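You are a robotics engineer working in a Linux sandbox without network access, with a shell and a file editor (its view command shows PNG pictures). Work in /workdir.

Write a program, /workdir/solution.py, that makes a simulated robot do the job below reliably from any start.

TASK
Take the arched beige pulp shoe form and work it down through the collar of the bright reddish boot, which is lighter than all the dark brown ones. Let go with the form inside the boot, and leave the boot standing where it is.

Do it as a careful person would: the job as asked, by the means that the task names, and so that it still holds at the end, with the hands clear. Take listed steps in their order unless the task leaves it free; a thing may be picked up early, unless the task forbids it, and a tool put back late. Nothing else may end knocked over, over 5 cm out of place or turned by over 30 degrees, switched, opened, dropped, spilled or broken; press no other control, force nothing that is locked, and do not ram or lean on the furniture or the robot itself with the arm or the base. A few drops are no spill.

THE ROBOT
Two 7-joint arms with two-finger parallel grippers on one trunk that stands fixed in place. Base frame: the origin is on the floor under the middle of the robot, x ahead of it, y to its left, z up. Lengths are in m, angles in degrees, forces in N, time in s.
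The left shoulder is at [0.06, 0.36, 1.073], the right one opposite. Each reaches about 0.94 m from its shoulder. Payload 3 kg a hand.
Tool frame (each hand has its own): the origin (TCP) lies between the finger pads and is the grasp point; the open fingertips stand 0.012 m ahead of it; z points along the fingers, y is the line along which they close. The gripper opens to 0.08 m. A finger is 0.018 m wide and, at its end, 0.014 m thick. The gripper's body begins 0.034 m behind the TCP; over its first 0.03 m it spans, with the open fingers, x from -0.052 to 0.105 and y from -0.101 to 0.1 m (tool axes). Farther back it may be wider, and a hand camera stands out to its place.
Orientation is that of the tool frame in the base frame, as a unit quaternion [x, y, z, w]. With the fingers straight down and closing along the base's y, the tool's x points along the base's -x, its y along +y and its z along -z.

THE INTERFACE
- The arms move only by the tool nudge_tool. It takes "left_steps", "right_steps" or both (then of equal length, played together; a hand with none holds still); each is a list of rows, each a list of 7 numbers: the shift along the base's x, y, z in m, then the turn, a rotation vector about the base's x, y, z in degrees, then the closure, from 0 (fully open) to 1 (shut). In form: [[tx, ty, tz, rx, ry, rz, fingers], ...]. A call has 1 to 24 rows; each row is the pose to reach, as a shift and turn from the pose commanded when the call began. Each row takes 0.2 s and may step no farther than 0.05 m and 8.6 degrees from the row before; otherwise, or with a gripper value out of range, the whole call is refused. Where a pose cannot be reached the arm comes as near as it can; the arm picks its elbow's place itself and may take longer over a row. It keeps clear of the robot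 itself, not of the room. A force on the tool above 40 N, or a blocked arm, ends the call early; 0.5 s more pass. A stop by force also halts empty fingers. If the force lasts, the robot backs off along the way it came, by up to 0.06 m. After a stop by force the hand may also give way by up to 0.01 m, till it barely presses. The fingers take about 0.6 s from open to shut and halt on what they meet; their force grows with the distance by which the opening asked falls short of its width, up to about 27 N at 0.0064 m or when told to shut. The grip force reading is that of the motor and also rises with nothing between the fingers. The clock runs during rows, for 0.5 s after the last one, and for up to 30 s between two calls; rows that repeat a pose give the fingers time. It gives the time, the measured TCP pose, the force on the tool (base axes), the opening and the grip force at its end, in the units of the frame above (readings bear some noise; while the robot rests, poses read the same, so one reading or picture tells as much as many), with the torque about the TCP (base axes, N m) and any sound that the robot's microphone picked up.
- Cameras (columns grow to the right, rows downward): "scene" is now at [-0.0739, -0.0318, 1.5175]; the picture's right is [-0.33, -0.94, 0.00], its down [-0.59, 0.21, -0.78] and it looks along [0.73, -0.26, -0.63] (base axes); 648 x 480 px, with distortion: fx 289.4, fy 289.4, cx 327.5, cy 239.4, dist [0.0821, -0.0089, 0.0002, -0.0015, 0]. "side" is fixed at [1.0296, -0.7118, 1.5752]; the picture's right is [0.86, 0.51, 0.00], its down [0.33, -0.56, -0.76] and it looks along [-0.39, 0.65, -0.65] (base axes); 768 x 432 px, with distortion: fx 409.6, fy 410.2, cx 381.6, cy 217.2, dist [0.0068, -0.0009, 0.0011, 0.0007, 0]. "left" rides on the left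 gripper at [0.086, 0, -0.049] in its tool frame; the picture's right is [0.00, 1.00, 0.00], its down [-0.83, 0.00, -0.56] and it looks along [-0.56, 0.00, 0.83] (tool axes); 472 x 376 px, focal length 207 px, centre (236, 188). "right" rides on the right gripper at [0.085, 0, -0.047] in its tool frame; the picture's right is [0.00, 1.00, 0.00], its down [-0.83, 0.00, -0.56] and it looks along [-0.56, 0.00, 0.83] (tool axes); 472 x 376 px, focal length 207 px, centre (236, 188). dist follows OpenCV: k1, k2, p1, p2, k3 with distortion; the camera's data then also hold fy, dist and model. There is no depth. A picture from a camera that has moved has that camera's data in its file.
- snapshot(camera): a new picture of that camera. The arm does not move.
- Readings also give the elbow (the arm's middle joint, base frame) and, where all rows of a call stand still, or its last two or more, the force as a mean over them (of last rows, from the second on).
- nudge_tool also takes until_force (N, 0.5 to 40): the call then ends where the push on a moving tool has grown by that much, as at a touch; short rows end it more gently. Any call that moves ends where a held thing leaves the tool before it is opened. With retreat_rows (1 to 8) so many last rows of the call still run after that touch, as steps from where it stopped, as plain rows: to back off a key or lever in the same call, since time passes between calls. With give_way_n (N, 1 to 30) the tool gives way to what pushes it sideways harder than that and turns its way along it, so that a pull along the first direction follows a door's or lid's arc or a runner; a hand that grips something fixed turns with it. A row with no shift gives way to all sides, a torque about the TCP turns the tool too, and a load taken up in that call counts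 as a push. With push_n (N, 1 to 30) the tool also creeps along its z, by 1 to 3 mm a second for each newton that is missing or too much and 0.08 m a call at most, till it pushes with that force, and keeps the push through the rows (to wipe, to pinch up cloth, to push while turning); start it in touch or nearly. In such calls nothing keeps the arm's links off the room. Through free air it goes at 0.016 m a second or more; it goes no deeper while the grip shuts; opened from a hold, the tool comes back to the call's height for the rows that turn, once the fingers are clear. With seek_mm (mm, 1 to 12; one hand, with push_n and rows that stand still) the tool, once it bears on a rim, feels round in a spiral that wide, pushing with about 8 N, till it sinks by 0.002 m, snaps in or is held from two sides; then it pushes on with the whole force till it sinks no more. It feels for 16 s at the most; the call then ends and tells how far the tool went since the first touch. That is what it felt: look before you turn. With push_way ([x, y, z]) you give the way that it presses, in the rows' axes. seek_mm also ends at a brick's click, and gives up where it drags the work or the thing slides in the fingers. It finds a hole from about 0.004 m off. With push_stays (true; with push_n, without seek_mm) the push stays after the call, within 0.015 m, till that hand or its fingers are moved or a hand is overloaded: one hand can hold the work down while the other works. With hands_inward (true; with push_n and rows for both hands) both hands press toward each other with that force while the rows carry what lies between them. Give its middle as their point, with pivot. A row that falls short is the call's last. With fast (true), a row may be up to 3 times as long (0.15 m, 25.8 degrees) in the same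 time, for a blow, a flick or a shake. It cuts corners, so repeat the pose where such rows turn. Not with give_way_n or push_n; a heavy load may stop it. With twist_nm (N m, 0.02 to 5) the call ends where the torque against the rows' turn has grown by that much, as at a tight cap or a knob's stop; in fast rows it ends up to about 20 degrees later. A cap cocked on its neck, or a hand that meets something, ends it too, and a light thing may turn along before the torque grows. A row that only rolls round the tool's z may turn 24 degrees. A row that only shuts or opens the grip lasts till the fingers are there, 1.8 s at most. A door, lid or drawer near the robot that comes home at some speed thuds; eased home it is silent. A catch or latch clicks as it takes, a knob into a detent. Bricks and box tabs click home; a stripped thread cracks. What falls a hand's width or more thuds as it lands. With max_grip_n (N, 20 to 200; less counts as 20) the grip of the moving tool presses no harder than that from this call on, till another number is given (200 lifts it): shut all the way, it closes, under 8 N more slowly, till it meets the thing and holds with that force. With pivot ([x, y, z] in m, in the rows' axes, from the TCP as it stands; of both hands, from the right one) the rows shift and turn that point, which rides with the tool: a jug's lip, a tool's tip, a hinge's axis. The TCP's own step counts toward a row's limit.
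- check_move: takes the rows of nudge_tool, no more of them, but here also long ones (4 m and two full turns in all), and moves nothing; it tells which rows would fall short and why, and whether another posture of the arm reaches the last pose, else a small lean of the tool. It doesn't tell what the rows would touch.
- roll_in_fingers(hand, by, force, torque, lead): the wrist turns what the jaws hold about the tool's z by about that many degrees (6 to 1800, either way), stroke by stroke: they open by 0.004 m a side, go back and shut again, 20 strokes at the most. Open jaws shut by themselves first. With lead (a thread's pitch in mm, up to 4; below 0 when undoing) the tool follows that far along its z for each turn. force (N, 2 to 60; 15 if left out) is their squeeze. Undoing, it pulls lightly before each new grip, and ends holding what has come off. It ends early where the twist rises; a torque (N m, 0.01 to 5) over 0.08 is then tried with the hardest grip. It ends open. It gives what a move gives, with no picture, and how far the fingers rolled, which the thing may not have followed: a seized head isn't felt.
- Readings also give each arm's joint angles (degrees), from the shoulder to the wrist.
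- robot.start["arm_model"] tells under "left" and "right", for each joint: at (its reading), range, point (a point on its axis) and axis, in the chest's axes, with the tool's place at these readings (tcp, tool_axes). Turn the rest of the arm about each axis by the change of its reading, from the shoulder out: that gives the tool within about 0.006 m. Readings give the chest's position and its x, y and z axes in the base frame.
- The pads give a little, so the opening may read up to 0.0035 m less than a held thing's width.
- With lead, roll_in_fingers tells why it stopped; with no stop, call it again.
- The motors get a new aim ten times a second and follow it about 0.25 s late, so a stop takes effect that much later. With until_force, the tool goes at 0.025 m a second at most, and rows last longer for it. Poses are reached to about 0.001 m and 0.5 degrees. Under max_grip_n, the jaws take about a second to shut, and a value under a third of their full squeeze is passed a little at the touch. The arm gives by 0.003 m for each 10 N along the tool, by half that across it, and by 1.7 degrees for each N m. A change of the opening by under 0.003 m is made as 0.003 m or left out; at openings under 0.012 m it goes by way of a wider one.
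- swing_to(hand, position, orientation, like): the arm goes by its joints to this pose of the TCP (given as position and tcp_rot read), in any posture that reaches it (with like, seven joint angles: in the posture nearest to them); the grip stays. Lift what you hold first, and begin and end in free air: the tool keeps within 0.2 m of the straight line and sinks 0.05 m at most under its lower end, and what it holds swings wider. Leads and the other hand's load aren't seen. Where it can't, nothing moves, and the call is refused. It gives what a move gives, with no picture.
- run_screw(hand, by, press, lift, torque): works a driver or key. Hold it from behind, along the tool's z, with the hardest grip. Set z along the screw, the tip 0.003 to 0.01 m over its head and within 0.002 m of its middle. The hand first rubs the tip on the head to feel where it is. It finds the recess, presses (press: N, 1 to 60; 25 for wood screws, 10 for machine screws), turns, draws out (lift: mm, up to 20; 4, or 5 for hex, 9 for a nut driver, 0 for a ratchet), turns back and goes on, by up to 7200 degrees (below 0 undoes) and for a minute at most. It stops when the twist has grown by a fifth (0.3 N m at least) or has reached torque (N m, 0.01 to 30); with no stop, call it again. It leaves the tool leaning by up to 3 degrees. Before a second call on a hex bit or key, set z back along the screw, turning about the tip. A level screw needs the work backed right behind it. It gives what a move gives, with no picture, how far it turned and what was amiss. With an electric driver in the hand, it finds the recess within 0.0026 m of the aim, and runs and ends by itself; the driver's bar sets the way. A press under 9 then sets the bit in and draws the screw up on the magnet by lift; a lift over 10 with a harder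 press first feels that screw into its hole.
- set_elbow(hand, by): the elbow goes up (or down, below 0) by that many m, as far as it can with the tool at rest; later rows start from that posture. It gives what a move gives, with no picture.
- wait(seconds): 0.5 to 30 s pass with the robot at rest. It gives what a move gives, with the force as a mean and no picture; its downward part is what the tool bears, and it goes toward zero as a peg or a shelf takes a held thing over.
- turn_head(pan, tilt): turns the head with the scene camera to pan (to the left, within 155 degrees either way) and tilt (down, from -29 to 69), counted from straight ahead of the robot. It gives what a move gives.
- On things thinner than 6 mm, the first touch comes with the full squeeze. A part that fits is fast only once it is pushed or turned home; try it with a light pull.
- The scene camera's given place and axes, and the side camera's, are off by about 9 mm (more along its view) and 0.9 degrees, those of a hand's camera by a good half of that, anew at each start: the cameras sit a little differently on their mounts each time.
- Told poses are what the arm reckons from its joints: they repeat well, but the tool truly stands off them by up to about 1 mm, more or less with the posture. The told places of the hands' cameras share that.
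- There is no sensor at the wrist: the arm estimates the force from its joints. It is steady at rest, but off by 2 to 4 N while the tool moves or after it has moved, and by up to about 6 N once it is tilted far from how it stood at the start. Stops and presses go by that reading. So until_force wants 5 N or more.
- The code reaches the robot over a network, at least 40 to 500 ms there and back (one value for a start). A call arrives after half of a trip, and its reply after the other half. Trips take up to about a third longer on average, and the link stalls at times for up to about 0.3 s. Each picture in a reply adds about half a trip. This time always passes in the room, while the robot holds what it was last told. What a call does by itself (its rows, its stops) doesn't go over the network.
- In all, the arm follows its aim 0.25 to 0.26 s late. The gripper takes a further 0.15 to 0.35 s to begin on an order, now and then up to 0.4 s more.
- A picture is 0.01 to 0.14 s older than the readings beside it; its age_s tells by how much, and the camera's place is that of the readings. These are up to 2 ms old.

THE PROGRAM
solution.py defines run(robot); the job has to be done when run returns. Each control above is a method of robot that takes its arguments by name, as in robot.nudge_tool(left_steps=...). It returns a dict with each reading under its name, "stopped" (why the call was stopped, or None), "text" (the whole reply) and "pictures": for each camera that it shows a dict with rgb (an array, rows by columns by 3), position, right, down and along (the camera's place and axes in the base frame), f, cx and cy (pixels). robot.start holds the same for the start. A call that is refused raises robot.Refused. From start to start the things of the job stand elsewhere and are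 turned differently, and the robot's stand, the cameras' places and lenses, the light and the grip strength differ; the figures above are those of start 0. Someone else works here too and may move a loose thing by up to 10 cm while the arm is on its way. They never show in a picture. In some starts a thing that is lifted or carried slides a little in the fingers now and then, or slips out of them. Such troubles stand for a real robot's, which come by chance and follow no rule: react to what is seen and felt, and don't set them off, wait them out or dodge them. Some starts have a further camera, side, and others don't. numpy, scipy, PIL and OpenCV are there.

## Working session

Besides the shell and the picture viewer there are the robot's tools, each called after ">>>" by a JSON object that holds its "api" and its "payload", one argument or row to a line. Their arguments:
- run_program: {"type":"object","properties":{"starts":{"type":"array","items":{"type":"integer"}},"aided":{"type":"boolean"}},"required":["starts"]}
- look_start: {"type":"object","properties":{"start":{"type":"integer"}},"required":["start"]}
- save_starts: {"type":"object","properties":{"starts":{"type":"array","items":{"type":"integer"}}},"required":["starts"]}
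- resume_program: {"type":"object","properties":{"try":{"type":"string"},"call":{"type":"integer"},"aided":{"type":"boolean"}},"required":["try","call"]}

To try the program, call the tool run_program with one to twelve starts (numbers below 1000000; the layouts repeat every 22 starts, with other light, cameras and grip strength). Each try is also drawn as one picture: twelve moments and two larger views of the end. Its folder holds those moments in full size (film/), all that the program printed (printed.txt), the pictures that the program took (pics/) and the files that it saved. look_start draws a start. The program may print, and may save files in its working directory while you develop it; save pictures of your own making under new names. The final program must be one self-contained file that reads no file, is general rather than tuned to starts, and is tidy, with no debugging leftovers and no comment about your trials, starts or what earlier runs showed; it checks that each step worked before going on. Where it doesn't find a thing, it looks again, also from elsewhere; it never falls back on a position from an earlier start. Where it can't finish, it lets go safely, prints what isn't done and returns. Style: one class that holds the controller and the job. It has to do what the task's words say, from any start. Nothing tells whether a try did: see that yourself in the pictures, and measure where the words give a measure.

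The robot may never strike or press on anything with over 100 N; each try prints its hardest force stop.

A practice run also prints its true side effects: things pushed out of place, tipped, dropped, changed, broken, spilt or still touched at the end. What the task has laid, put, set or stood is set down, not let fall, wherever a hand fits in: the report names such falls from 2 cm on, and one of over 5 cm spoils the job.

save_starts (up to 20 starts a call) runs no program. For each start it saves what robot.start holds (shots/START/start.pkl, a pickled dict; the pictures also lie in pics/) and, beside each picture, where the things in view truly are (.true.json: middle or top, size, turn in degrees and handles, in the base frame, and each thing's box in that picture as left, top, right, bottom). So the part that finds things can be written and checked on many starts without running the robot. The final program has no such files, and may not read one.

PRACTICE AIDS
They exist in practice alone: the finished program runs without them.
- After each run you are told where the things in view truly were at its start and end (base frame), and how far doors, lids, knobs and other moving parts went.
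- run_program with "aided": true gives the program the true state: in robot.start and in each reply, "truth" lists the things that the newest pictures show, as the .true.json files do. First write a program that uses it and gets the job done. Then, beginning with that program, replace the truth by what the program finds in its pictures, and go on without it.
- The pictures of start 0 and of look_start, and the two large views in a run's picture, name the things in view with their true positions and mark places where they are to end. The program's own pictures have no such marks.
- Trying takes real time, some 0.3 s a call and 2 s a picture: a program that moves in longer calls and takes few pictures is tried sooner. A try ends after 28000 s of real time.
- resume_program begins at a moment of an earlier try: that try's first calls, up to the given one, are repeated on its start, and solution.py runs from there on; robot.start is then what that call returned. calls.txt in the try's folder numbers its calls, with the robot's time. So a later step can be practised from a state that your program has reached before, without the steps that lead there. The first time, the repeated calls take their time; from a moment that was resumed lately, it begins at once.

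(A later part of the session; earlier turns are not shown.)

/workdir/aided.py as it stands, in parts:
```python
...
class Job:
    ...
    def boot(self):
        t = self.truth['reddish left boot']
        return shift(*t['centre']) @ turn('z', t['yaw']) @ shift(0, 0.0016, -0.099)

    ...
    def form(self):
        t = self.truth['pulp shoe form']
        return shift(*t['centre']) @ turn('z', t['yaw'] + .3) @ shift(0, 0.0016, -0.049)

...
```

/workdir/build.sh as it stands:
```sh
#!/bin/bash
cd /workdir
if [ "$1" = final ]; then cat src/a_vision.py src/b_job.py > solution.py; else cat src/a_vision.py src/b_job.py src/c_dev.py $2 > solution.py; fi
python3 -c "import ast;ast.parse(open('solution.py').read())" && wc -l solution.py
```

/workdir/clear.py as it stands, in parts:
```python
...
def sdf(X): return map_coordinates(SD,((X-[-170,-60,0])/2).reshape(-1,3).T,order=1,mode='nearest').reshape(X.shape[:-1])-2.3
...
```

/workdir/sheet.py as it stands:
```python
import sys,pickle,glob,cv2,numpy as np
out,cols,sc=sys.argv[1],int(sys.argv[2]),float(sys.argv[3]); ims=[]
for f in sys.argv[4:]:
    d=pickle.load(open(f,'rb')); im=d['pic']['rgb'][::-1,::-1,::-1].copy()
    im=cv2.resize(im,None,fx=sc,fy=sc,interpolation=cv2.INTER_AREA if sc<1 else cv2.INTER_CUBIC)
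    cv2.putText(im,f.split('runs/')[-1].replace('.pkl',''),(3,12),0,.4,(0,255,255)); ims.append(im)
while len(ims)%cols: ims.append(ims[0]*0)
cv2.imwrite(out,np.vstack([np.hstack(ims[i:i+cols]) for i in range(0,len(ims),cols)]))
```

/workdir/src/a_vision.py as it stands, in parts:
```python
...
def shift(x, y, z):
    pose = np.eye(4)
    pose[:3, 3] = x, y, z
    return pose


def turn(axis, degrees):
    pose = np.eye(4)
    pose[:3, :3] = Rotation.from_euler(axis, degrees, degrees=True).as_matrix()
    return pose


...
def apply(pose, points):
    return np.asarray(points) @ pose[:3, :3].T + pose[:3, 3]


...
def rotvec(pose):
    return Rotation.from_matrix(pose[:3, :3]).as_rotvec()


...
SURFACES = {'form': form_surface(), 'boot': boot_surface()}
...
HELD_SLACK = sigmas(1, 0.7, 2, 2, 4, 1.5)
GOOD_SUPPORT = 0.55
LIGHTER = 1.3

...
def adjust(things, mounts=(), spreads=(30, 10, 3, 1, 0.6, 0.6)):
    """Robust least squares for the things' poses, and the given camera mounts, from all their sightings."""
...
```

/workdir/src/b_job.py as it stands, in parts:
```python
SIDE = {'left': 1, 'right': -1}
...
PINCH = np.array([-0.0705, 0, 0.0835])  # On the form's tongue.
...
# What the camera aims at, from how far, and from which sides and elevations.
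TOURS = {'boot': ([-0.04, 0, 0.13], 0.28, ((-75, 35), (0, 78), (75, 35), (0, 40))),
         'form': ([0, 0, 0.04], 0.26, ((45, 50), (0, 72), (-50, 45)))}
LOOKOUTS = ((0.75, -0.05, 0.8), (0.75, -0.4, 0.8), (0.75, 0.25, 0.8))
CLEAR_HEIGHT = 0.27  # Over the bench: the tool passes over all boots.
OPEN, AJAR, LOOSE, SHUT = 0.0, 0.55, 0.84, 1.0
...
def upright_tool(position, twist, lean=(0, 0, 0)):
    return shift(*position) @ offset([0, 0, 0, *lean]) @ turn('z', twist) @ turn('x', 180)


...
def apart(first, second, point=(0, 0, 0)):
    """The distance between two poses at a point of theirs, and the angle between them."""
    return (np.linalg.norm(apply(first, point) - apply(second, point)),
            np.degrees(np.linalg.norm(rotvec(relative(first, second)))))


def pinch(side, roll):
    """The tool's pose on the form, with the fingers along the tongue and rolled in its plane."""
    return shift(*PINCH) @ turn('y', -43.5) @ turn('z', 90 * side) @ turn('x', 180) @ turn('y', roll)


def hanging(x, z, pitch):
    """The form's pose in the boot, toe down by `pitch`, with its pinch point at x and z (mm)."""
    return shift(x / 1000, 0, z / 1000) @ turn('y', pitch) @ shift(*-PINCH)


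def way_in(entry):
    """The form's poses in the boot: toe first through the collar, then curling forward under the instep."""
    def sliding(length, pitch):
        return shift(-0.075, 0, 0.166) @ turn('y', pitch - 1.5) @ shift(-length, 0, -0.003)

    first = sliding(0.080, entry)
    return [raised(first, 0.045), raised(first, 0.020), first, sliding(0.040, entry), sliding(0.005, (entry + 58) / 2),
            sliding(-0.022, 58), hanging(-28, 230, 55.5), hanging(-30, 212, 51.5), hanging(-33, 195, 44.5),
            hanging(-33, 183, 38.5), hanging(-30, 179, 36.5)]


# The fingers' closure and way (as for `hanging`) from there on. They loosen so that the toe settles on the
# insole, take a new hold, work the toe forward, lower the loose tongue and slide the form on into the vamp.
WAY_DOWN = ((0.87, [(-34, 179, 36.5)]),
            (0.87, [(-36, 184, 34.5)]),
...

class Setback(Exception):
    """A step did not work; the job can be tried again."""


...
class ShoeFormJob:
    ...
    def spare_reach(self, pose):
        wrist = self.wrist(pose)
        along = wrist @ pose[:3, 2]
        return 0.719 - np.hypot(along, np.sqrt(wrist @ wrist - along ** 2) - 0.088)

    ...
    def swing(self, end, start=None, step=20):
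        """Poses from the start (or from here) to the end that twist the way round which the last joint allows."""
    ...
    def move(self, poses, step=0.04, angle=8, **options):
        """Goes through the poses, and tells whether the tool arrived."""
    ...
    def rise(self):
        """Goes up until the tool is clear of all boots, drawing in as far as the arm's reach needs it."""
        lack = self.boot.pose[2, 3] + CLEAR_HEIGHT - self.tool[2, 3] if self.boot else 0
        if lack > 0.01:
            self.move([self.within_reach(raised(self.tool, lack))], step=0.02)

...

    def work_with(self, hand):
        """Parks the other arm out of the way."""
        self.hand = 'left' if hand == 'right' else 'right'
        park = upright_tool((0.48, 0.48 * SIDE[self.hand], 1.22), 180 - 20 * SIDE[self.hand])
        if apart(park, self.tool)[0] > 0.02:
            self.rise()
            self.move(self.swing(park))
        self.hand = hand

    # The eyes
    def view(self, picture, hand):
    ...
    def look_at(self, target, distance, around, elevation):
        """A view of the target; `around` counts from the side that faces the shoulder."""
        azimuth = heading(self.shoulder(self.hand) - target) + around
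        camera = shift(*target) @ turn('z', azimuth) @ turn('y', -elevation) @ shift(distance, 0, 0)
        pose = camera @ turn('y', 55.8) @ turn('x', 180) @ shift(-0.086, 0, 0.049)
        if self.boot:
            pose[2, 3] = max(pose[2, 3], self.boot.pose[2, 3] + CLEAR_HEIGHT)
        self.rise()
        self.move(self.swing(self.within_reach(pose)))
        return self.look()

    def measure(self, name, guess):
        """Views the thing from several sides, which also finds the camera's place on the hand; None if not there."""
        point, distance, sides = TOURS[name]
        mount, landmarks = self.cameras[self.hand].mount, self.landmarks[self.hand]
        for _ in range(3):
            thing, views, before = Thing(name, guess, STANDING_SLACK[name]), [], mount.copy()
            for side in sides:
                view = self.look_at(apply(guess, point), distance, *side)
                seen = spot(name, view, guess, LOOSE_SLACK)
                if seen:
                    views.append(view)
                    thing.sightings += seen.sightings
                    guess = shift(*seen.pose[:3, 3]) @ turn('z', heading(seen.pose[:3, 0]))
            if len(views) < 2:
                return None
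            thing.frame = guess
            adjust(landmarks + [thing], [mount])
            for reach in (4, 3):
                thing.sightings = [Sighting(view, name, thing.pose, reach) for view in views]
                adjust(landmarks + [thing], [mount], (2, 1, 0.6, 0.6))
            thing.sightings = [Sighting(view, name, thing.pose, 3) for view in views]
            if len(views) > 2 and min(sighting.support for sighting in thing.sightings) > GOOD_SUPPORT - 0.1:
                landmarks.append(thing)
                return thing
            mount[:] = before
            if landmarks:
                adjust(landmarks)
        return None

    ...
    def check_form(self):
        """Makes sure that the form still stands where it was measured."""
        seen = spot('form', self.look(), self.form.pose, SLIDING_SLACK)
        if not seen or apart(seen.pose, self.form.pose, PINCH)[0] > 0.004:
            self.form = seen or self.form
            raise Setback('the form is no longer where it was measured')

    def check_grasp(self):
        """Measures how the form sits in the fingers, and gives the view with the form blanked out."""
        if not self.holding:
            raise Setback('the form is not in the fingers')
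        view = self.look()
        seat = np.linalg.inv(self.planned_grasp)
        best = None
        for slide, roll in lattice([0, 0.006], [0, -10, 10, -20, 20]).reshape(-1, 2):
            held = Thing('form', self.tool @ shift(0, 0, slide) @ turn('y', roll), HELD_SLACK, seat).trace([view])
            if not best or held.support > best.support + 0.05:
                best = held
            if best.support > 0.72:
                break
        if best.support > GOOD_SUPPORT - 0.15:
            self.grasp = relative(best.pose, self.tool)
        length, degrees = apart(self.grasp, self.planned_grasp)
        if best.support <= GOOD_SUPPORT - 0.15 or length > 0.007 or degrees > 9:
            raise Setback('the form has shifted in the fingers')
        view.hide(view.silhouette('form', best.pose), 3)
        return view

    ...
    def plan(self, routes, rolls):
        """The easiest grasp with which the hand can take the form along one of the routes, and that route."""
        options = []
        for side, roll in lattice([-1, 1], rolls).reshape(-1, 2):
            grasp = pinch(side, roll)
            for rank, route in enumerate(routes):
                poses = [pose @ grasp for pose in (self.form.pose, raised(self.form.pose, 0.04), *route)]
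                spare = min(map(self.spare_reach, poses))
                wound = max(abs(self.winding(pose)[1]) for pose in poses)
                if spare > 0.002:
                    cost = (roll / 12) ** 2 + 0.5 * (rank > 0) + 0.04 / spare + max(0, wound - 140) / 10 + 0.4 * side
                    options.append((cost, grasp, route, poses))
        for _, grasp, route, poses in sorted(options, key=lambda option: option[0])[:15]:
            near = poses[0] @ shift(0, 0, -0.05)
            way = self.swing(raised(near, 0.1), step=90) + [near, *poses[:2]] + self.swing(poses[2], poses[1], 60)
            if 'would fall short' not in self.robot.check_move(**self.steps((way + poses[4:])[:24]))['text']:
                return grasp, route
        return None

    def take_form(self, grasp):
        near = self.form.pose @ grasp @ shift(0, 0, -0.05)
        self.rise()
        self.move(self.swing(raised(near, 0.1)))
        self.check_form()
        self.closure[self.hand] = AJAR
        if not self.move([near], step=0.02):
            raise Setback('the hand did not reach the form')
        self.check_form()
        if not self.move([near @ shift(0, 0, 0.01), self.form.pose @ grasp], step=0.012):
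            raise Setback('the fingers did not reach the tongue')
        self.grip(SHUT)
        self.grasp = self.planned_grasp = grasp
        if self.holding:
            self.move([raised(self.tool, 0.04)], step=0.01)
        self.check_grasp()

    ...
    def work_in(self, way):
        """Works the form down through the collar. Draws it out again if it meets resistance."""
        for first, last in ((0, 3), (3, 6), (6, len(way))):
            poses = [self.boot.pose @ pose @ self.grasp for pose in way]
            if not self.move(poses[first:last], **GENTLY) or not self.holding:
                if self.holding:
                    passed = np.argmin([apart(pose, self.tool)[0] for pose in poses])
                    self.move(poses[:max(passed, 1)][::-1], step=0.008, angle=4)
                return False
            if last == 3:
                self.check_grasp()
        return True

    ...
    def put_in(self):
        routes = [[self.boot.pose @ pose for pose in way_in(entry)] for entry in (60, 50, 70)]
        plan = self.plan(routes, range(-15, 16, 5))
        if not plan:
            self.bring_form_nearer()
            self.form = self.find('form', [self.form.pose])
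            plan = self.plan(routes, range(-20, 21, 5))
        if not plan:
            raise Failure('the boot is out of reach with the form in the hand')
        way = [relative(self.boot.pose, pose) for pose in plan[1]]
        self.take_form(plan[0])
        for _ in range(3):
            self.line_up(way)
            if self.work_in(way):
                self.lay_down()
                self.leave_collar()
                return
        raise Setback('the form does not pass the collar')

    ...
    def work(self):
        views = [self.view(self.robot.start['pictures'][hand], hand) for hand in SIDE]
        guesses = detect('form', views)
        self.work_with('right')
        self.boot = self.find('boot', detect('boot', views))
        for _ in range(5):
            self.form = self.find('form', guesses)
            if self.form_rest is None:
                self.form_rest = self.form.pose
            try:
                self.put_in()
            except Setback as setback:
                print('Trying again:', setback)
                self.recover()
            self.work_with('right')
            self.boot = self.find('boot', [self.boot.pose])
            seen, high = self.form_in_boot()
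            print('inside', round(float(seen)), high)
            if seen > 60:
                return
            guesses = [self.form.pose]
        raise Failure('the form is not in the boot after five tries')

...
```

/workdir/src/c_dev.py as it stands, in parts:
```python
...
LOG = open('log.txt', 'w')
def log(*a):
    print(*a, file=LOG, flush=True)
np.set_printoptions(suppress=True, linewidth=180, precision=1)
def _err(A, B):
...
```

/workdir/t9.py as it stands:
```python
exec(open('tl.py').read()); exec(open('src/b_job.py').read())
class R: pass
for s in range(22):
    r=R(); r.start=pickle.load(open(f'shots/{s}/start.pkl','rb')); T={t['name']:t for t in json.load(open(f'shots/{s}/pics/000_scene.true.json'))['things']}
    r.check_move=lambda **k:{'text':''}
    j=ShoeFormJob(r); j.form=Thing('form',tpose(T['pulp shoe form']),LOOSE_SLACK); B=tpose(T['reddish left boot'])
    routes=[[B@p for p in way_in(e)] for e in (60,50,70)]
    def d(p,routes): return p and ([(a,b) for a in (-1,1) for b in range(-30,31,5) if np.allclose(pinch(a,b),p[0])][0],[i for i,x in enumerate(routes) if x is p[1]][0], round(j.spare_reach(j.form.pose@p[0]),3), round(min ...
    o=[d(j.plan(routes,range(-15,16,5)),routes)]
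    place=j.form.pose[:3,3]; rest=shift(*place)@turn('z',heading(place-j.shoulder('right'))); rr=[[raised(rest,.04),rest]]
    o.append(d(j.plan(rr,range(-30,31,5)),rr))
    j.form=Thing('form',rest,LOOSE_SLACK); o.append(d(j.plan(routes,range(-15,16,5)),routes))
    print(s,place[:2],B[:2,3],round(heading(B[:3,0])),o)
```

```bash
cd /workdir; export OMP_NUM_THREADS=1; cat > t11.py <<'E'
exec(open('tl.py').read()); exec(open('src/b_job.py').read())
import clear
FP=SURFACES['form'].reshape(-1,3)
print('z   '+''.join(f'{p:>20}' for p in (40,45,50,55,60)))
for z in range(300,170,-10):
    row=f'{z} '
    for ph in (40,45,50,55,60):
        xs=np.arange(-190,10,2); c=np.array([clear.sdf(apply(hanging(x,z,ph),FP)*1e3).min() for x in xs]); k=c.argmax(); ok=xs[c>0]
        row+=f' |{min(c[k],9.9):4.1f}@{xs[k]:4d} '+(f'{ok.min():4d}:{ok.max():4d}' if len(ok) else ' '*9)
    print(row)
for e in (50,60,70):
    W=way_in(e); print(e,[(*(apply(p,PINCH)[[0,2]]*1e3).round().astype(int).tolist(),round(np.degrees(rotvec(p)[1]),1).item()) for p in W])
E
python3 t11.py
```

```text
z                     40                  45                  50                  55                  60
300  | 5.9@-108 -136: -90 | 5.8@ -94 -122: -76 | 5.5@ -82 -108: -62 | 5.4@ -68  -96: -50 | 5.5@ -58  -86: -36
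290  | 4.8@ -98 -120: -88 | 4.7@ -84 -106: -74 | 4.6@ -72  -96: -62 | 4.6@ -60  -86: -48 | 4.7@ -52  -78: -36
280  | 2.9@ -92 -104: -86 | 3.3@ -78  -94: -72 | 3.7@ -66  -84: -60 | 3.8@ -54  -76: -46 | 3.9@ -44  -68: -34
270  | 0.6@ -86  -88: -84 | 1.5@ -72  -80: -70 | 2.3@ -60  -72: -58 | 2.8@ -48  -66: -44 | 3.2@ -38  -60: -32
260  |-1.2@ -78           |-0.2@ -66           | 0.7@ -56  -60: -54 | 1.7@ -44  -56: -42 | 2.3@ -32  -50: -30
250  |-1.6@ -74           |-0.4@ -62           | 0.1@ -50  -50: -50 | 0.5@ -38  -42: -38 | 1.1@ -28  -40: -26
240  |-2.7@ -70           |-1.1@ -58           |-0.0@ -46           | 0.7@ -34  -42: -34 | 1.1@ -24  -36: -22
230  |-1.2@ -64           | 0.0@ -52  -52: -52 | 0.5@ -42  -46: -40 | 0.8@ -30  -38: -30 | 0.8@ -22  -32: -18
220  |-0.1@ -60           | 0.9@ -48  -52: -46 | 1.4@ -36  -46: -34 | 1.2@ -28  -40: -24 | 1.0@ -24  -34: -16
210  | 1.2@ -54  -60: -52 | 1.8@ -42  -52: -40 | 2.0@ -32  -46: -30 | 1.8@ -28  -40: -20 | 1.6@ -24  -34: -12
200  | 2.2@ -46  -60: -44 | 2.3@ -36  -54: -32 | 2.3@ -28  -46: -24 | 2.2@ -24  -40: -16 | 2.0@ -20  -34: -12
190  | 2.3@ -40  -60: -36 | 2.4@ -36  -54: -26 | 2.4@ -30  -48: -18 | 2.4@ -22  -42: -16 | 2.3@ -20  -36: -14
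180  | 2.2@ -40  -60: -28 | 2.3@ -36  -54: -20 | 2.4@ -26  -46: -16 | 2.3@ -22  -40: -16 | 1.9@ -18  -32: -14
50 [(-114, 377, 48.5), (-114, 352, 48.5), (-114, 332, 48.5), (-88, 302, 48.5), (-57, 275, 52.5), (-35, 251, 56.5), (-28, 230, 55.5), (-30, 212, 51.5), (-33, 195, 44.5), (-33, 183, 38.5), (-30, 179, 36.5)]
60 [(-85, 381, 58.5), (-85, 356, 58.5), (-85, 336, 58.5), (-64, 302, 58.5), (-48, 273, 57.5), (-35, 251, 56.5), (-28, 230, 55.5), (-30, 212, 51.5), (-33, 195, 44.5), (-33, 183, 38.5), (-30, 179, 36.5)]
70 [(-55, 381, 68.5), (-55, 356, 68.5), (-55, 336, 68.5), (-41, 298, 68.5), (-38, 270, 62.5), (-35, 251, 56.5), (-28, 230, 55.5), (-30, 212, 51.5), (-33, 195, 44.5), (-33, 183, 38.5), (-30, 179, 36.5)]
```

```bash
cd /workdir; export OMP_NUM_THREADS=1; python3 - <<'E'
s=open('src/b_job.py').read()
a=s.index('def way_in(entry):'); b=s.index("# The fingers' closure and way")
s=s[:a]+'''# The form's way (as for `hanging`) from over the boot, toe first through the collar and curling in under
# the instep: the usual one, and a flatter and a steeper one for where the arm's reach asks for them.
CURL = [(-35, 195, 44.5), (-35, 183, 38.5), (-30, 179, 36.5)]
WAYS_IN = (
    [(-85, 381, 58.5), (-85, 336, 58.5), (-65, 302, 58.5), (-49, 273, 57.5), (-37, 251, 56.5), (-31, 230, 55.5),
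     (-32, 212, 51.5), *CURL],
    [(-114, 377, 48.5), (-114, 332, 48.5), (-88, 302, 48.5), (-63, 273, 50.5), (-48, 251, 51.5), (-40, 230, 51.5),
     (-36, 212, 49), *CURL],
    [(-55, 381, 68.5), (-55, 336, 68.5), (-42, 298, 68.5), (-39, 270, 62.5), (-35, 251, 58), (-31, 230, 55.5),
     (-32, 212, 51.5), *CURL])
'''+s[b:]
s=s.replace("routes = [[self.boot.pose @ pose for pose in way_in(entry)] for entry in (60, 50, 70)]","routes = [[self.boot.pose @ hanging(*pose) for pose in way] for way in WAYS_IN]")
s=s.replace("for first, last in ((0, 3), (3, 6), (6, len(way))):","for first, last in ((0, 2), (2, 5), (5, len(way))):").replace("if last == 3:","if last == 2:")
s=s.replace("(way + poses[4:])[:24]","(way + poses[3:])[:24]")
open('src/b_job.py','w').write(s)
E
sed -i 's/routes=\[\[B@p for p in way_in(e)\] for e in (60,50,70)\]/routes=[[B@hanging(*p) for p in w] for w in WAYS_IN]/' t9.py; python3 t9.py | sed 's/np.float64//g' | cut -c1-130 | sed -n '3p;5p;9p;11p;17p'; ./build.sh
```

```text
2 [0.86 0.14] [ 0.8  -0.13] 16 [((-1, -5), 1, (0.025), (0.033)), ((-1, -5), 0, (0.025), (0.046)), ((-1, 0), 1, (0.047), (0.032))]
4 [0.86 0.19] [ 0.84 -0.23] 3 [((-1, -15), 1, (0.005), (0.025)), ((-1, -20), 0, (0.009), (0.014)), ((-1, 0), 1, (0.02), (0.018))]
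8 [0.86 0.14] [ 0.83 -0.14] -33 [((-1, -10), 1, (0.031), (0.027)), ((-1, -5), 0, (0.025), (0.047)), ((-1, -10), 1, (0.046), (0.027
10 [0.86 0.14] [ 0.79 -0.29] 151 [((-1, 0), 2, (0.018), (0.027)), ((-1, -5), 0, (0.025), (0.046)), ((1, -5), 2, (0.046), (0.037))]
16 [0.86 0.14] [ 0.81 -0.3 ] -92 [((-1, -5), 0, (0.025), (0.023)), ((-1, -5), 0, (0.025), (0.047)), ((-1, -10), 0, (0.046), (0.042
867 solution.py
```

>>> {"api": "run_program", "payload": {
  "starts": [330,334],
  "aided": true
}}

```text
start 330: the program ran to its end; ended at 94 s after 58 calls; force stops 0; side effects: none; picture: runs/019_start330/film.png
truly, at the start (base frame, m): pulp shoe form middle [0.812, 0.086, 0.864], turned -2.0 degrees; reddish left boot middle [0.793, -0.279, 0.859], turned 129.0 degrees; crepe rubber block middle [0.659, 0.071, 0.827], turned -66.0 degrees; wrapping sheet middle [0.76, 0.183, 0.816], its own corners [[0.628, 0.41, 0.818], [0.586, 0.005, 0.817], [0.884, -0.036, 0.818], [0.927, 0.369, 0.816]], 100% lying open; tied sheet bundle middle [0.757, 0.217, 0.787], turned -96.0 degrees
truly, at the end (base frame, m): pulp shoe form middle [0.804, -0.293, 0.836], turned 128.0 degrees; reddish left boot middle [0.792, -0.277, 0.859], turned 129.0 degrees; crepe rubber block middle [0.659, 0.071, 0.827], turned -66.0 degrees
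inside 625 0
The form lies in the boot.

start 334: the program ran to its end; ended at 370 s after 179 calls; force stops 0; side effects: none; picture: runs/019_start334/film.png
truly, at the start (base frame, m): pulp shoe form middle [0.862, 0.186, 0.864], turned -2.0 degrees; reddish left boot middle [0.836, -0.235, 0.859], turned 3.0 degrees; crepe rubber block middle [0.709, 0.171, 0.827], turned -66.0 degrees; wrapping sheet middle [0.81, 0.283, 0.816], its own corners [[0.678, 0.51, 0.818], [0.636, 0.105, 0.817], [0.934, 0.064, 0.818], [0.977, 0.469, 0.816]], 100% lying open
truly, at the end (base frame, m): pulp shoe form middle [0.839, -0.234, 0.833], turned 3.0 degrees; reddish left boot middle [0.831, -0.235, 0.859], turned 1.0 degrees
Trying again: the form does not pass the collar
inside 9 0
Trying again: the form does not pass the collar
inside 21 0
inside 942 0
The form lies in the boot.
```

```bash
cd /workdir; cat runs/019_start330/log.txt; cut -c1-230 runs/019_start334/log.txt | head -50
```

```text
measure boot right 0 4 (array([ 792.5, -280.3,  761. ]), np.float64(129.1), [np.float64(0.9), np.float64(0.9), np.float64(0.76), np.float64(0.81)], array([ 5.8,  0.4,  6.4, -0.6, -0. ,  0.1]))
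   err [('boot', array([-0.7, -0.5,  1. ,  0. , -0.1,  0.1]))]
measure form right 4 7 (array([810.3,  87.9, 814.9]), np.float64(-1.7), [np.float64(0.99), np.float64(0.82), np.float64(0.71)], array([ 4.9, -0.3,  6.9, -0.6,  0.1, -0. ]))
   err [('form', array([-1.8,  0.7, -0.1,  0.3,  0. ,  0.3])), ('boot', array([-0.7, -0. ,  0.1,  0. , -0.2,  0.2]))]
plan right ([(1, 0)], [2])
grasp 10 0.0024 [ 0.   0.  -0.6 -2.9  1.7  0.1] [ 0.  -1.1 -1.1]
grasp 11 0.0024 [-0.8 -1.   0.1 -2.8  1.  -0.3] [-1.1  0.1  0.6]
grasp 12 0.0024 [-0.9 -0.3  0.5 -2.9  0.9 -0.5] [-0.8 -0.8  0.5]
laid [-44.9  -0.2 151.3]
measure boot right 12 16 (array([ 790.9, -278.3,  760.5]), np.float64(129.3), [np.float64(0.91), np.float64(0.92), np.float64(0.76), np.float64(0.81)], array([ 5.1, -0.6,  6.8, -0.6,  0. , -0. ]))
   err [('boot', array([-0.3, -0.1,  0.5,  0. , -0.2,  0.3]))]
clock 94.1 looks 16 cpu 6
measure boot right 0 4 (array([ 835.5, -234.4,  760. ]), np.float64(2.8), [np.float64(0.96), np.float64(0.88), np.float64(0.61), np.float64(0.68)], array([-4.5, -0.5,  0.2, -0.4, -0.6, -0.4]))
   err [('boot', array([-0.4, -1.1, -0. ,  0.1, -0. , -0.2]))]
measure form right 4 10 (array([862.3, 185. , 814.2]), np.float64(-2.0), [np.float64(0.87), np.float64(0.81), np.float64(0.55)], array([-4. , -1.8,  0.5, -0.4, -0.7, -0.3]))
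   err [('form', array([ 0.3, -2.1, -0.7, -0.4, -0.5,  0.1])), ('boot', array([-0.6, -1.2, -1.5,  0.2, -0. , -0.4]))]
plan right ([(-1, -15)], [1])
grasp 13 0.0024 [-0.6 -0.1  1.9  3.1  0.9 -0. ] [-1.1 -1.3 -1.1]
grasp 14 0.0024 [-0.2  0.2  1.   3.5 -0.2  0.6] [-0.6 -1.4 -0.3]
grasp 15 0.0024 [ 0.1 -0.2  0.8  3.5 -0.   0.6] [-0.5 -1.3 -0.4]
MISS 15 work_in stopped in row 2 (right hand): the force on the tool changed [-1.8  4.8 -8.1 -0.3  0.1 -0.2] [0.4, 0.4, -1.8] [-19.3, 46.4, 40.0, 67.8, -12.5, 76.1, -76.1] [-52.1  -0.2 258.9]
grasp 16 0.0024 [ 0.3  0.1  1.3  3.7 -0.2  0.5] [-1.1 -1.4 -0.5]
grasp 17 0.0024 [ 0.3  0.2  1.5  3.4 -0.2  0.5] [-0.4 -1.2 -0.7]
MISS 17 work_in stopped in row 2 (right hand): the force on the tool changed [-1.5  4.1 -8.7 -0.1  0.2  0.2] [-1.1, 0.7, -0.3] [-18.6, 45.9, 38.6, 67.8, -11.3, 75.9, -76.5] [-51.8  -0.6 258.7]
grasp 18 0.0024 [ 0.5  0.3  1.3  3.5 -0.1  0.5] [-0.8 -1.7 -0.6]
grasp 19 0.0024 [ 0.4 -0.1  1.9  3.5 -0.   0.6] [-0.4 -1.9 -0. ]
MISS 19 work_in stopped in row 20 (right hand): the force on the tool change [ -2.3   7.8 -10.7   0.6  -0.1  -0.1] [-0.7, 0.9, 0.1] [-18.8, 44.1, 37.8, 70.4, -10.0, 74.1, -77.1] [-55.1  -0.3 260.6]
measure boot right 19 23 (array([ 834.1, -234.2,  758.9]), np.float64(2.1), [np.float64(0.95), np.float64(0.83), np.float64(0.6), np.float64(0.62)], array([-4.3, -1.4,  0.3, -0.4, -0.6, -0.3]))
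   err [('boot', array([-0.9, -0.9, -1.1,  0.1, -0.1,  0.1]))]
measure form right 23 26 (array([863.6, 184.5, 814.3]), np.float64(-3.0), [np.float64(0.86), np.float64(0.82), np.float64(0.54)], array([-4.3, -2.1,  0.4, -0.4, -0.6, -0.3]))
   err [('form', array([-0.4, -1.6, -0.7, -0.8, -0.5,  0. ])), ('boot', array([-0.9, -0.9, -1.8,  0.1, -0.1,  0.1]))]
plan right ([(-1, -15)], [1])
grasp 29 0.0024 [-1.3  0.8  1.4  3.   0.9 -0.2] [-0.2 -1.1 -1.6]
grasp 30 0.0024 [-1.   0.6  0.5  3.5 -0.1  0.6] [-0.9 -1.5 -0.8]
grasp 31 0.0024 [-0.6  0.2  0.6  3.5 -0.1  0.8] [-0.3 -2.  -0.9]
MISS 31 work_in stopped in row 20 (right hand): the force on the tool change [ -2.2   6.9 -10.3   0.4   0.1  -0.2] [0.2, 0.5, -0.3] [-16.4, 42.7, 33.9, 70.7, -7.0, 73.7, -77.7] [-54.3   0.4 261.7]
grasp 32 0.0024 [-0.4  0.1 -0.1  3.5  0.1  0.2] [-0.8 -1.1 -0.7]
grasp 33 0.0024 [-0.6  0.4  0.6  3.5 -0.1  0.7] [-0.2 -1.3 -0.3]
MISS 33 work_in stopped in row 2 (right hand): the force on the tool changed [-1.9  5.1 -7.8  0.2 -0.  -0. ] [0.9, 1.2, 1.0] [-15.6, 43.1, 32.8, 69.9, -6.4, 74.0, -78.0] [-52.9   0.7 259.1]
grasp 34 0.0024 [-0.6  0.1  0.1  3.6  0.4  0.3] [-0.9 -1.9 -0.7]
grasp 35 0.0024 [-0.6  0.2  0.   3.6  0.5  0.3] [-1.  -1.8 -0.8]
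grasp 36 0.0024 [-0.5  0.2  0.6  3.6  0.2  0.7] [-0.7 -1.2 -0.7]
MISS 36 work_in stopped in row 20 (right hand): the force on the tool change [ -2.4   8.6 -11.8   0.2   0.5  -0.6] [1.3, 0.1, 0.3] [-15.9, 40.3, 32.3, 73.6, -5.7, 73.0, -78.6] [-55.9   0.2 263.3]
measure boot right 36 40 (array([ 825.3, -233.2,  758.7]), np.float64(1.2), [np.float64(0.95), np.float64(0.89), np.float64(0.65), np.float64(0.78)], array([-4.3, -1.7,  0.4, -0.4, -0.6, -0.3]))
   err [('boot', array([-0.7, -0.9, -1.3,  0.1, -0.1,  0.2]))]
measure form right 40 49 (array([863.1, 184.1, 813.8]), np.float64(-1.8), [np.float64(0.87), np.float64(0.82), np.float64(0.57)], array([-4.2, -2.1,  0.4, -0.4, -0.6, -0.3]))
   err [('form', array([ 0.1, -2. , -1.2, -1. , -0.8,  0.2])), ('boot', array([-0.8, -1. , -1.7,  0.1, -0.1,  0.2]))]
plan right ([(-1, -15)], [0])
grasp 52 0.0024 [-1.7  0.5  0.   2.8  1.1 -0.9] [ 0.2 -1.3 -2.2]
grasp 53 0.0024 [-0.8 -0.1  0.8  3.6  0.2  0.6] [-0.3 -1.4 -0.4]
grasp 54 0.0024 [-0.9 -0.2  0.4  3.4 -0.1  0.4] [-0.8 -1.9 -0.6]
MISS 54 lay_down stopped in row 8 (right hand): the force on the tool changed [-0.1  4.6  0.4  0.  -0.   0.1] [0.2, -0.1, -1.8] [-13.5, 51.9, 30.2, 69.6, -7.4, 70.9, -78.8] [-48.5   0.2 151.5]
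laid [-48.5   0.2 151.5]
measure boot right 54 58 (array([ 829.9, -234.4,  758.5]), np.float64(1.4), [np.float64(0.94), np.float64(0.88), np.float64(0.61), np.float64(0.71)], array([-4.5, -2. ,  0.5, -0.4, -0.6, -0.3]))
   err [('boot', array([-1.1, -1. , -1.5,  0.2, -0.1,  0.4]))]
clock 369.7 looks 58 cpu 9
```

View /workdir/runs/019_start330/film.png

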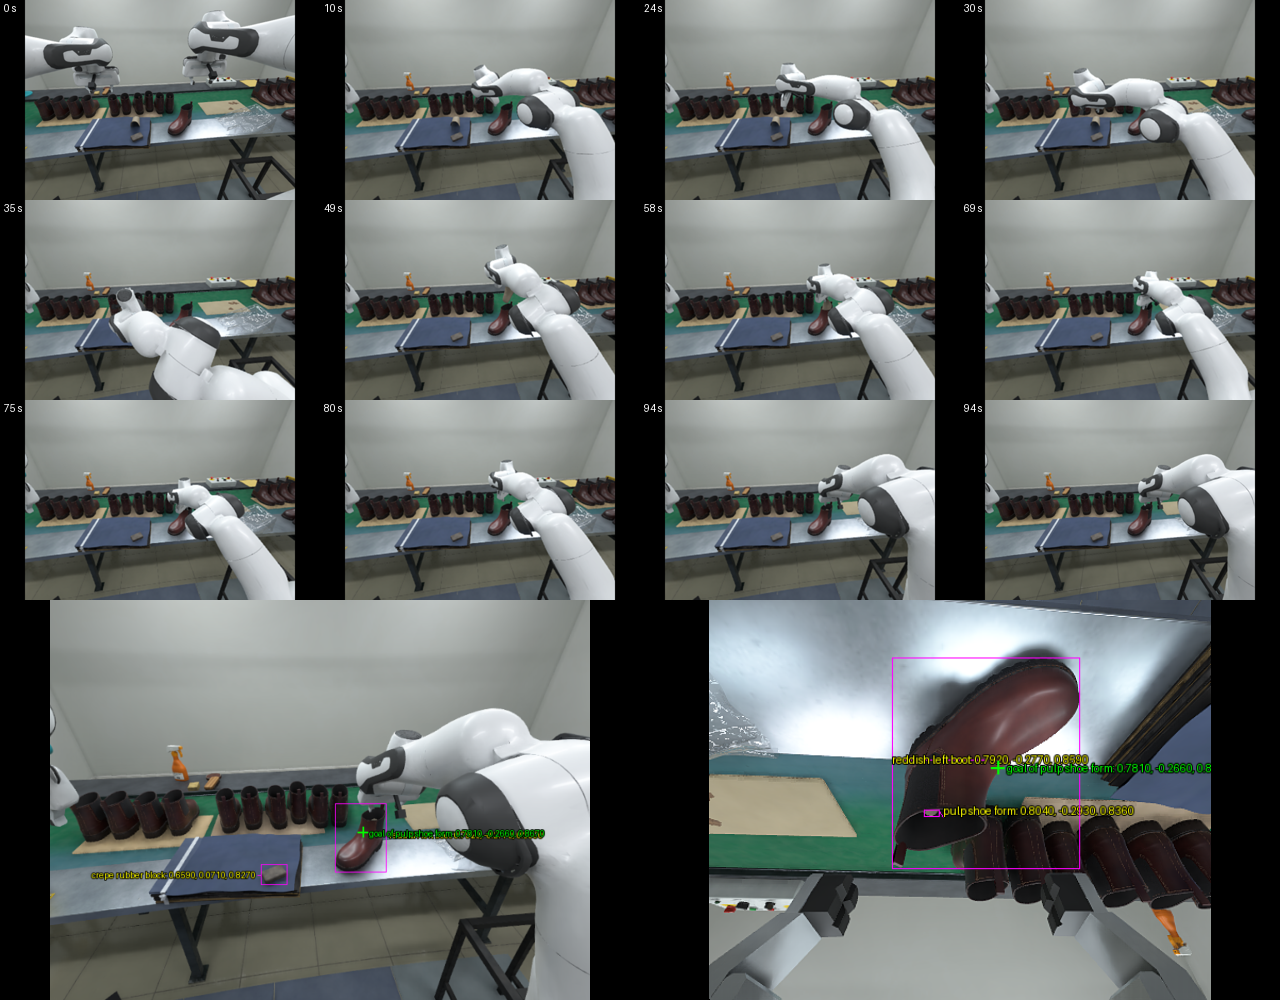

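```bash
cd /workdir; export OMP_NUM_THREADS=1; python3 - <<'E'
s=open('src/b_job.py').read()
s=s.replace("turn('y', -43.5)","turn('y', -46.5)")
a=s.index('CURL = '); b=s.index("# The fingers' closure and way")
s=s[:a]+'''CURL = [(-33, 195, 47.5), (-33, 183, 41.5), (-30, 179, 39.5)]
WAYS_IN = (
    [(-82, 381, 61), (-82, 336, 61), (-62, 302, 61), (-46, 273, 60), (-33, 251, 59.5), (-27, 230, 58.5),
     (-30, 212, 54.5), *CURL],
    [(-111, 378, 51), (-111, 333, 51), (-85, 302, 51), (-55, 273, 54), (-39, 251, 56), (-31, 230, 56),
     (-31, 212, 53.5), *CURL],
    [(-53, 381, 71), (-53, 336, 71), (-40, 298, 71), (-37, 270, 65), (-32, 251, 60.5), (-27, 230, 58.5),
     (-30, 212, 54.5), *CURL])
'''+s[b:]
a=s.index('WAY_DOWN = '); b=s.index("class Setback")
s=s[:a]+'''WAY_DOWN = ((0.87, [(-34, 179, 39.5)]),
            (0.87, [(-36, 184, 37.5)]),
            (SHUT, [(-36, 184, 37.5)]),
            (SHUT, [(-34, 185.5, 37), (-31, 185, 36.5), (-28, 183.5, 36.5)]),
            (LOOSE, [(-33, 183.5, 36.5)]),
            (LOOSE, [(-46, 175, 45.5), (-60, 164, 53.5), (-70, 157, 56.5), (-76, 155, 56.5)]),
            (LOOSE, [(-60, 153, 56.5), (-44, 151, 56.5)]))


'''+s[b:]
s=s.replace('''            if len(views) > 2 and min(sighting.support for sighting in thing.sightings) > GOOD_SUPPORT - 0.1:''','''            if len(views) >= len(sides) - 1 and min(sighting.support for sighting in thing.sightings) > FAIR_SUPPORT:''')
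s=s.replace("GOOD_SUPPORT - 0.15","FAIR_SUPPORT")
s=s.replace('''        """Makes sure that the form still stands where it was measured."""''','''        """Makes sure that the form still stands where it was measured, and refines that with the new view."""''')
s=s.replace('''            raise Setback('the form is no longer where it was measured')
''','''            raise Setback('the form is no longer where it was measured')
        self.form.sightings += seen.sightings
        adjust(self.landmarks[self.hand], [self.cameras[self.hand].mount], (2, 1, 0.6, 0.6))
''')
s=s.replace("self.move([near @ shift(0, 0, 0.01), self.form.pose @ grasp], step=0.012)","self.move([self.form.pose @ grasp @ shift(0, 0, -0.04), self.form.pose @ grasp], step=0.012)")
s=s.replace('''            if seen > 60:
                return
''','''            if seen > 60:
                return self.park()
''')
s=s.replace('''        self.hand = 'left' if hand == 'right' else 'right'
        park = upright_tool((0.48, 0.48 * SIDE[self.hand], 1.22), 180 - 20 * SIDE[self.hand])
        if apart(park, self.tool)[0] > 0.02:
            self.rise()
            self.move(self.swing(park))
        self.hand = hand
''','''        self.hand = 'left' if hand == 'right' else 'right'
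        self.park()
        self.hand = hand
''').replace('''    def work_with(self, hand):
        """Parks the other arm out of the way."""
''','''    def park(self):
        park = upright_tool((0.48, 0.48 * SIDE[self.hand], 1.22), 180 - 20 * SIDE[self.hand])
        if apart(park, self.tool)[0] > 0.02:
            self.rise()
            self.move(self.swing(park))

    def work_with(self, hand):
''')
open('src/b_job.py','w').write(s)
s=open('src/a_vision.py').read()
s=s.replace("GOOD_SUPPORT = 0.55\n","GOOD_SUPPORT, FAIR_SUPPORT = 0.55, 0.42\n")
open('src/a_vision.py','w').write(s)
s=open('src/c_dev.py').read()
s=s.replace("np.set_printoptions(suppress=True, linewidth=180, precision=1)","np.set_printoptions(suppress=True, linewidth=180, precision=1, legacy='1.25')")
s=s.replace("    print(*a, file=LOG, flush=True)","    print(' '.join(map(str, a)).replace('array', '').replace('  ', ' '), file=LOG, flush=True)")
open('src/c_dev.py','w').write(s)
E
python3 t9.py | sed 's/np.float64//g' | cut -c1-130 | sed -n '3p;5p;9p;11p;17p'; ./build.sh; d=runs/019_start334; python3 sheet.py pics/a.png 4 1 $d/v_0[0-6]* $d/v_1[0-3]* $d/v_55*
```

```text
2 [0.86 0.14] [ 0.8  -0.13] 16 [((-1, 0), 1, (0.021), (0.018)), ((-1, -5), 0, (0.028), (0.049)), ((-1, 0), 1, (0.05), (0.018))]
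4 [0.86 0.19] [ 0.84 -0.23] 3 [((-1, -15), 1, (0.007), (0.011)), ((-1, -20), 0, (0.01), (0.017)), ((-1, -15), 1, (0.02), (0.011))]
8 [0.86 0.14] [ 0.83 -0.14] -33 [((-1, -15), 1, (0.037), (0.031)), ((-1, -5), 0, (0.028), (0.05)), ((-1, -15), 1, (0.047), (0.031)
10 [0.86 0.14] [ 0.79 -0.29] 151 [((-1, 0), 2, (0.021), (0.027)), ((-1, -5), 0, (0.028), (0.049)), ((1, -5), 2, (0.049), (0.037))]
16 [0.86 0.14] [ 0.81 -0.3 ] -92 [((-1, -5), 0, (0.028), (0.023)), ((-1, -5), 0, (0.028), (0.05)), ((-1, -10), 0, (0.049), (0.042)
871 solution.py
```

View /workdir/pics/a.png

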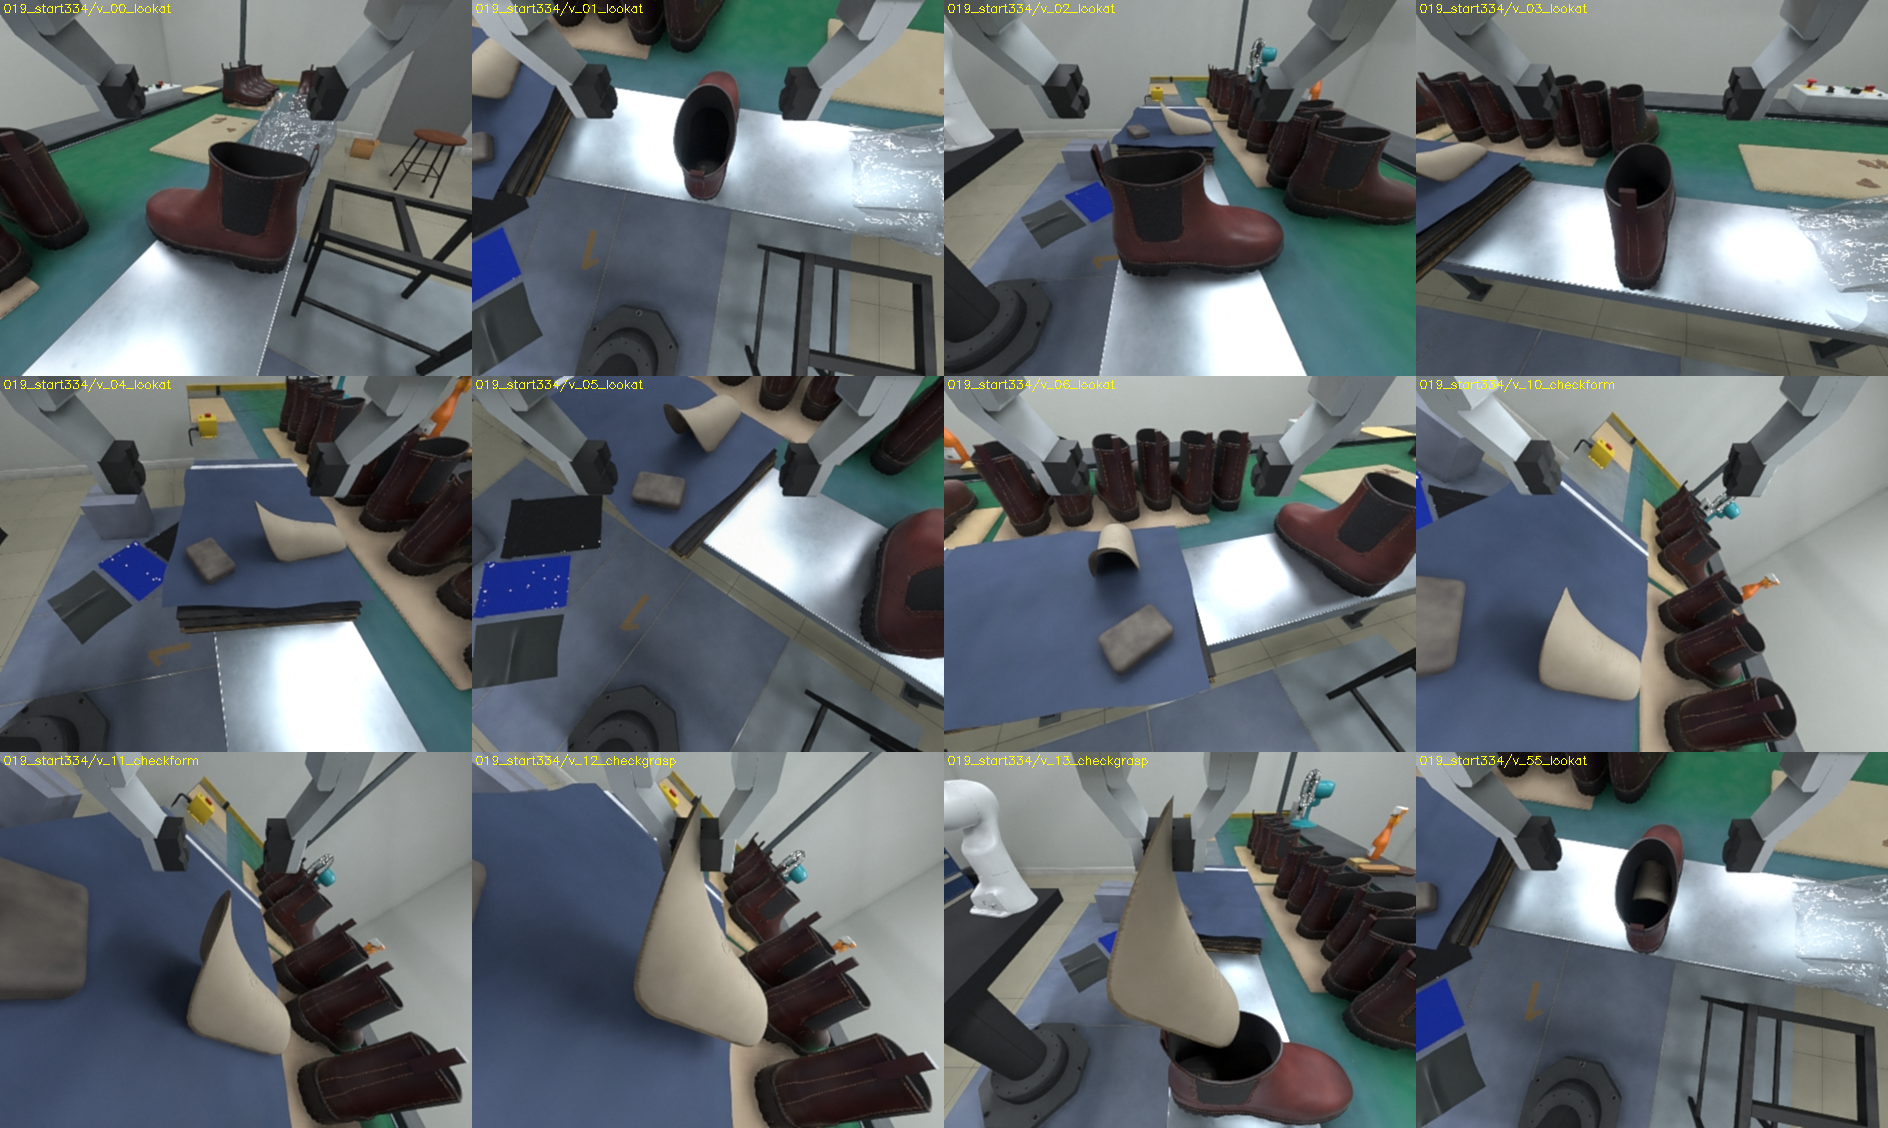

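```bash
cd /workdir; export OMP_NUM_THREADS=1; python3 - <<'E'
s=open('src/b_job.py').read()
s=s.replace('''        camera = shift(*target) @ turn('z', azimuth) @ turn('y', -elevation) @ shift(distance, 0, 0)
        pose = camera @ turn('y', 55.8) @ turn('x', 180) @ shift(-0.086, 0, 0.049)
        if self.boot:
            pose[2, 3] = max(pose[2, 3], self.boot.pose[2, 3] + CLEAR_HEIGHT)
''','''        for lowered in range(elevation, min(elevation, 44) - 1, -3):
            camera = shift(*target) @ turn('z', azimuth) @ turn('y', -lowered) @ shift(distance, 0, 0)
            pose = camera @ turn('y', 55.8) @ turn('x', 180) @ shift(-0.086, 0, 0.049)
            if self.boot:
                pose[2, 3] = max(pose[2, 3], self.boot.pose[2, 3] + CLEAR_HEIGHT)
            if self.spare_reach(pose) > -0.02:
                break
''')
s=s.replace("((45, 50), (0, 72), (-50, 45))","((55, 45), (-30, 50), (10, 68))")
s=s.replace("((-75, 35), (0, 78), (75, 35), (0, 40))","((75, 35), (0, 40), (0, 78), (-75, 35))")
open('src/b_job.py','w').write(s)
E
./build.sh
```

```text
874 solution.py
```

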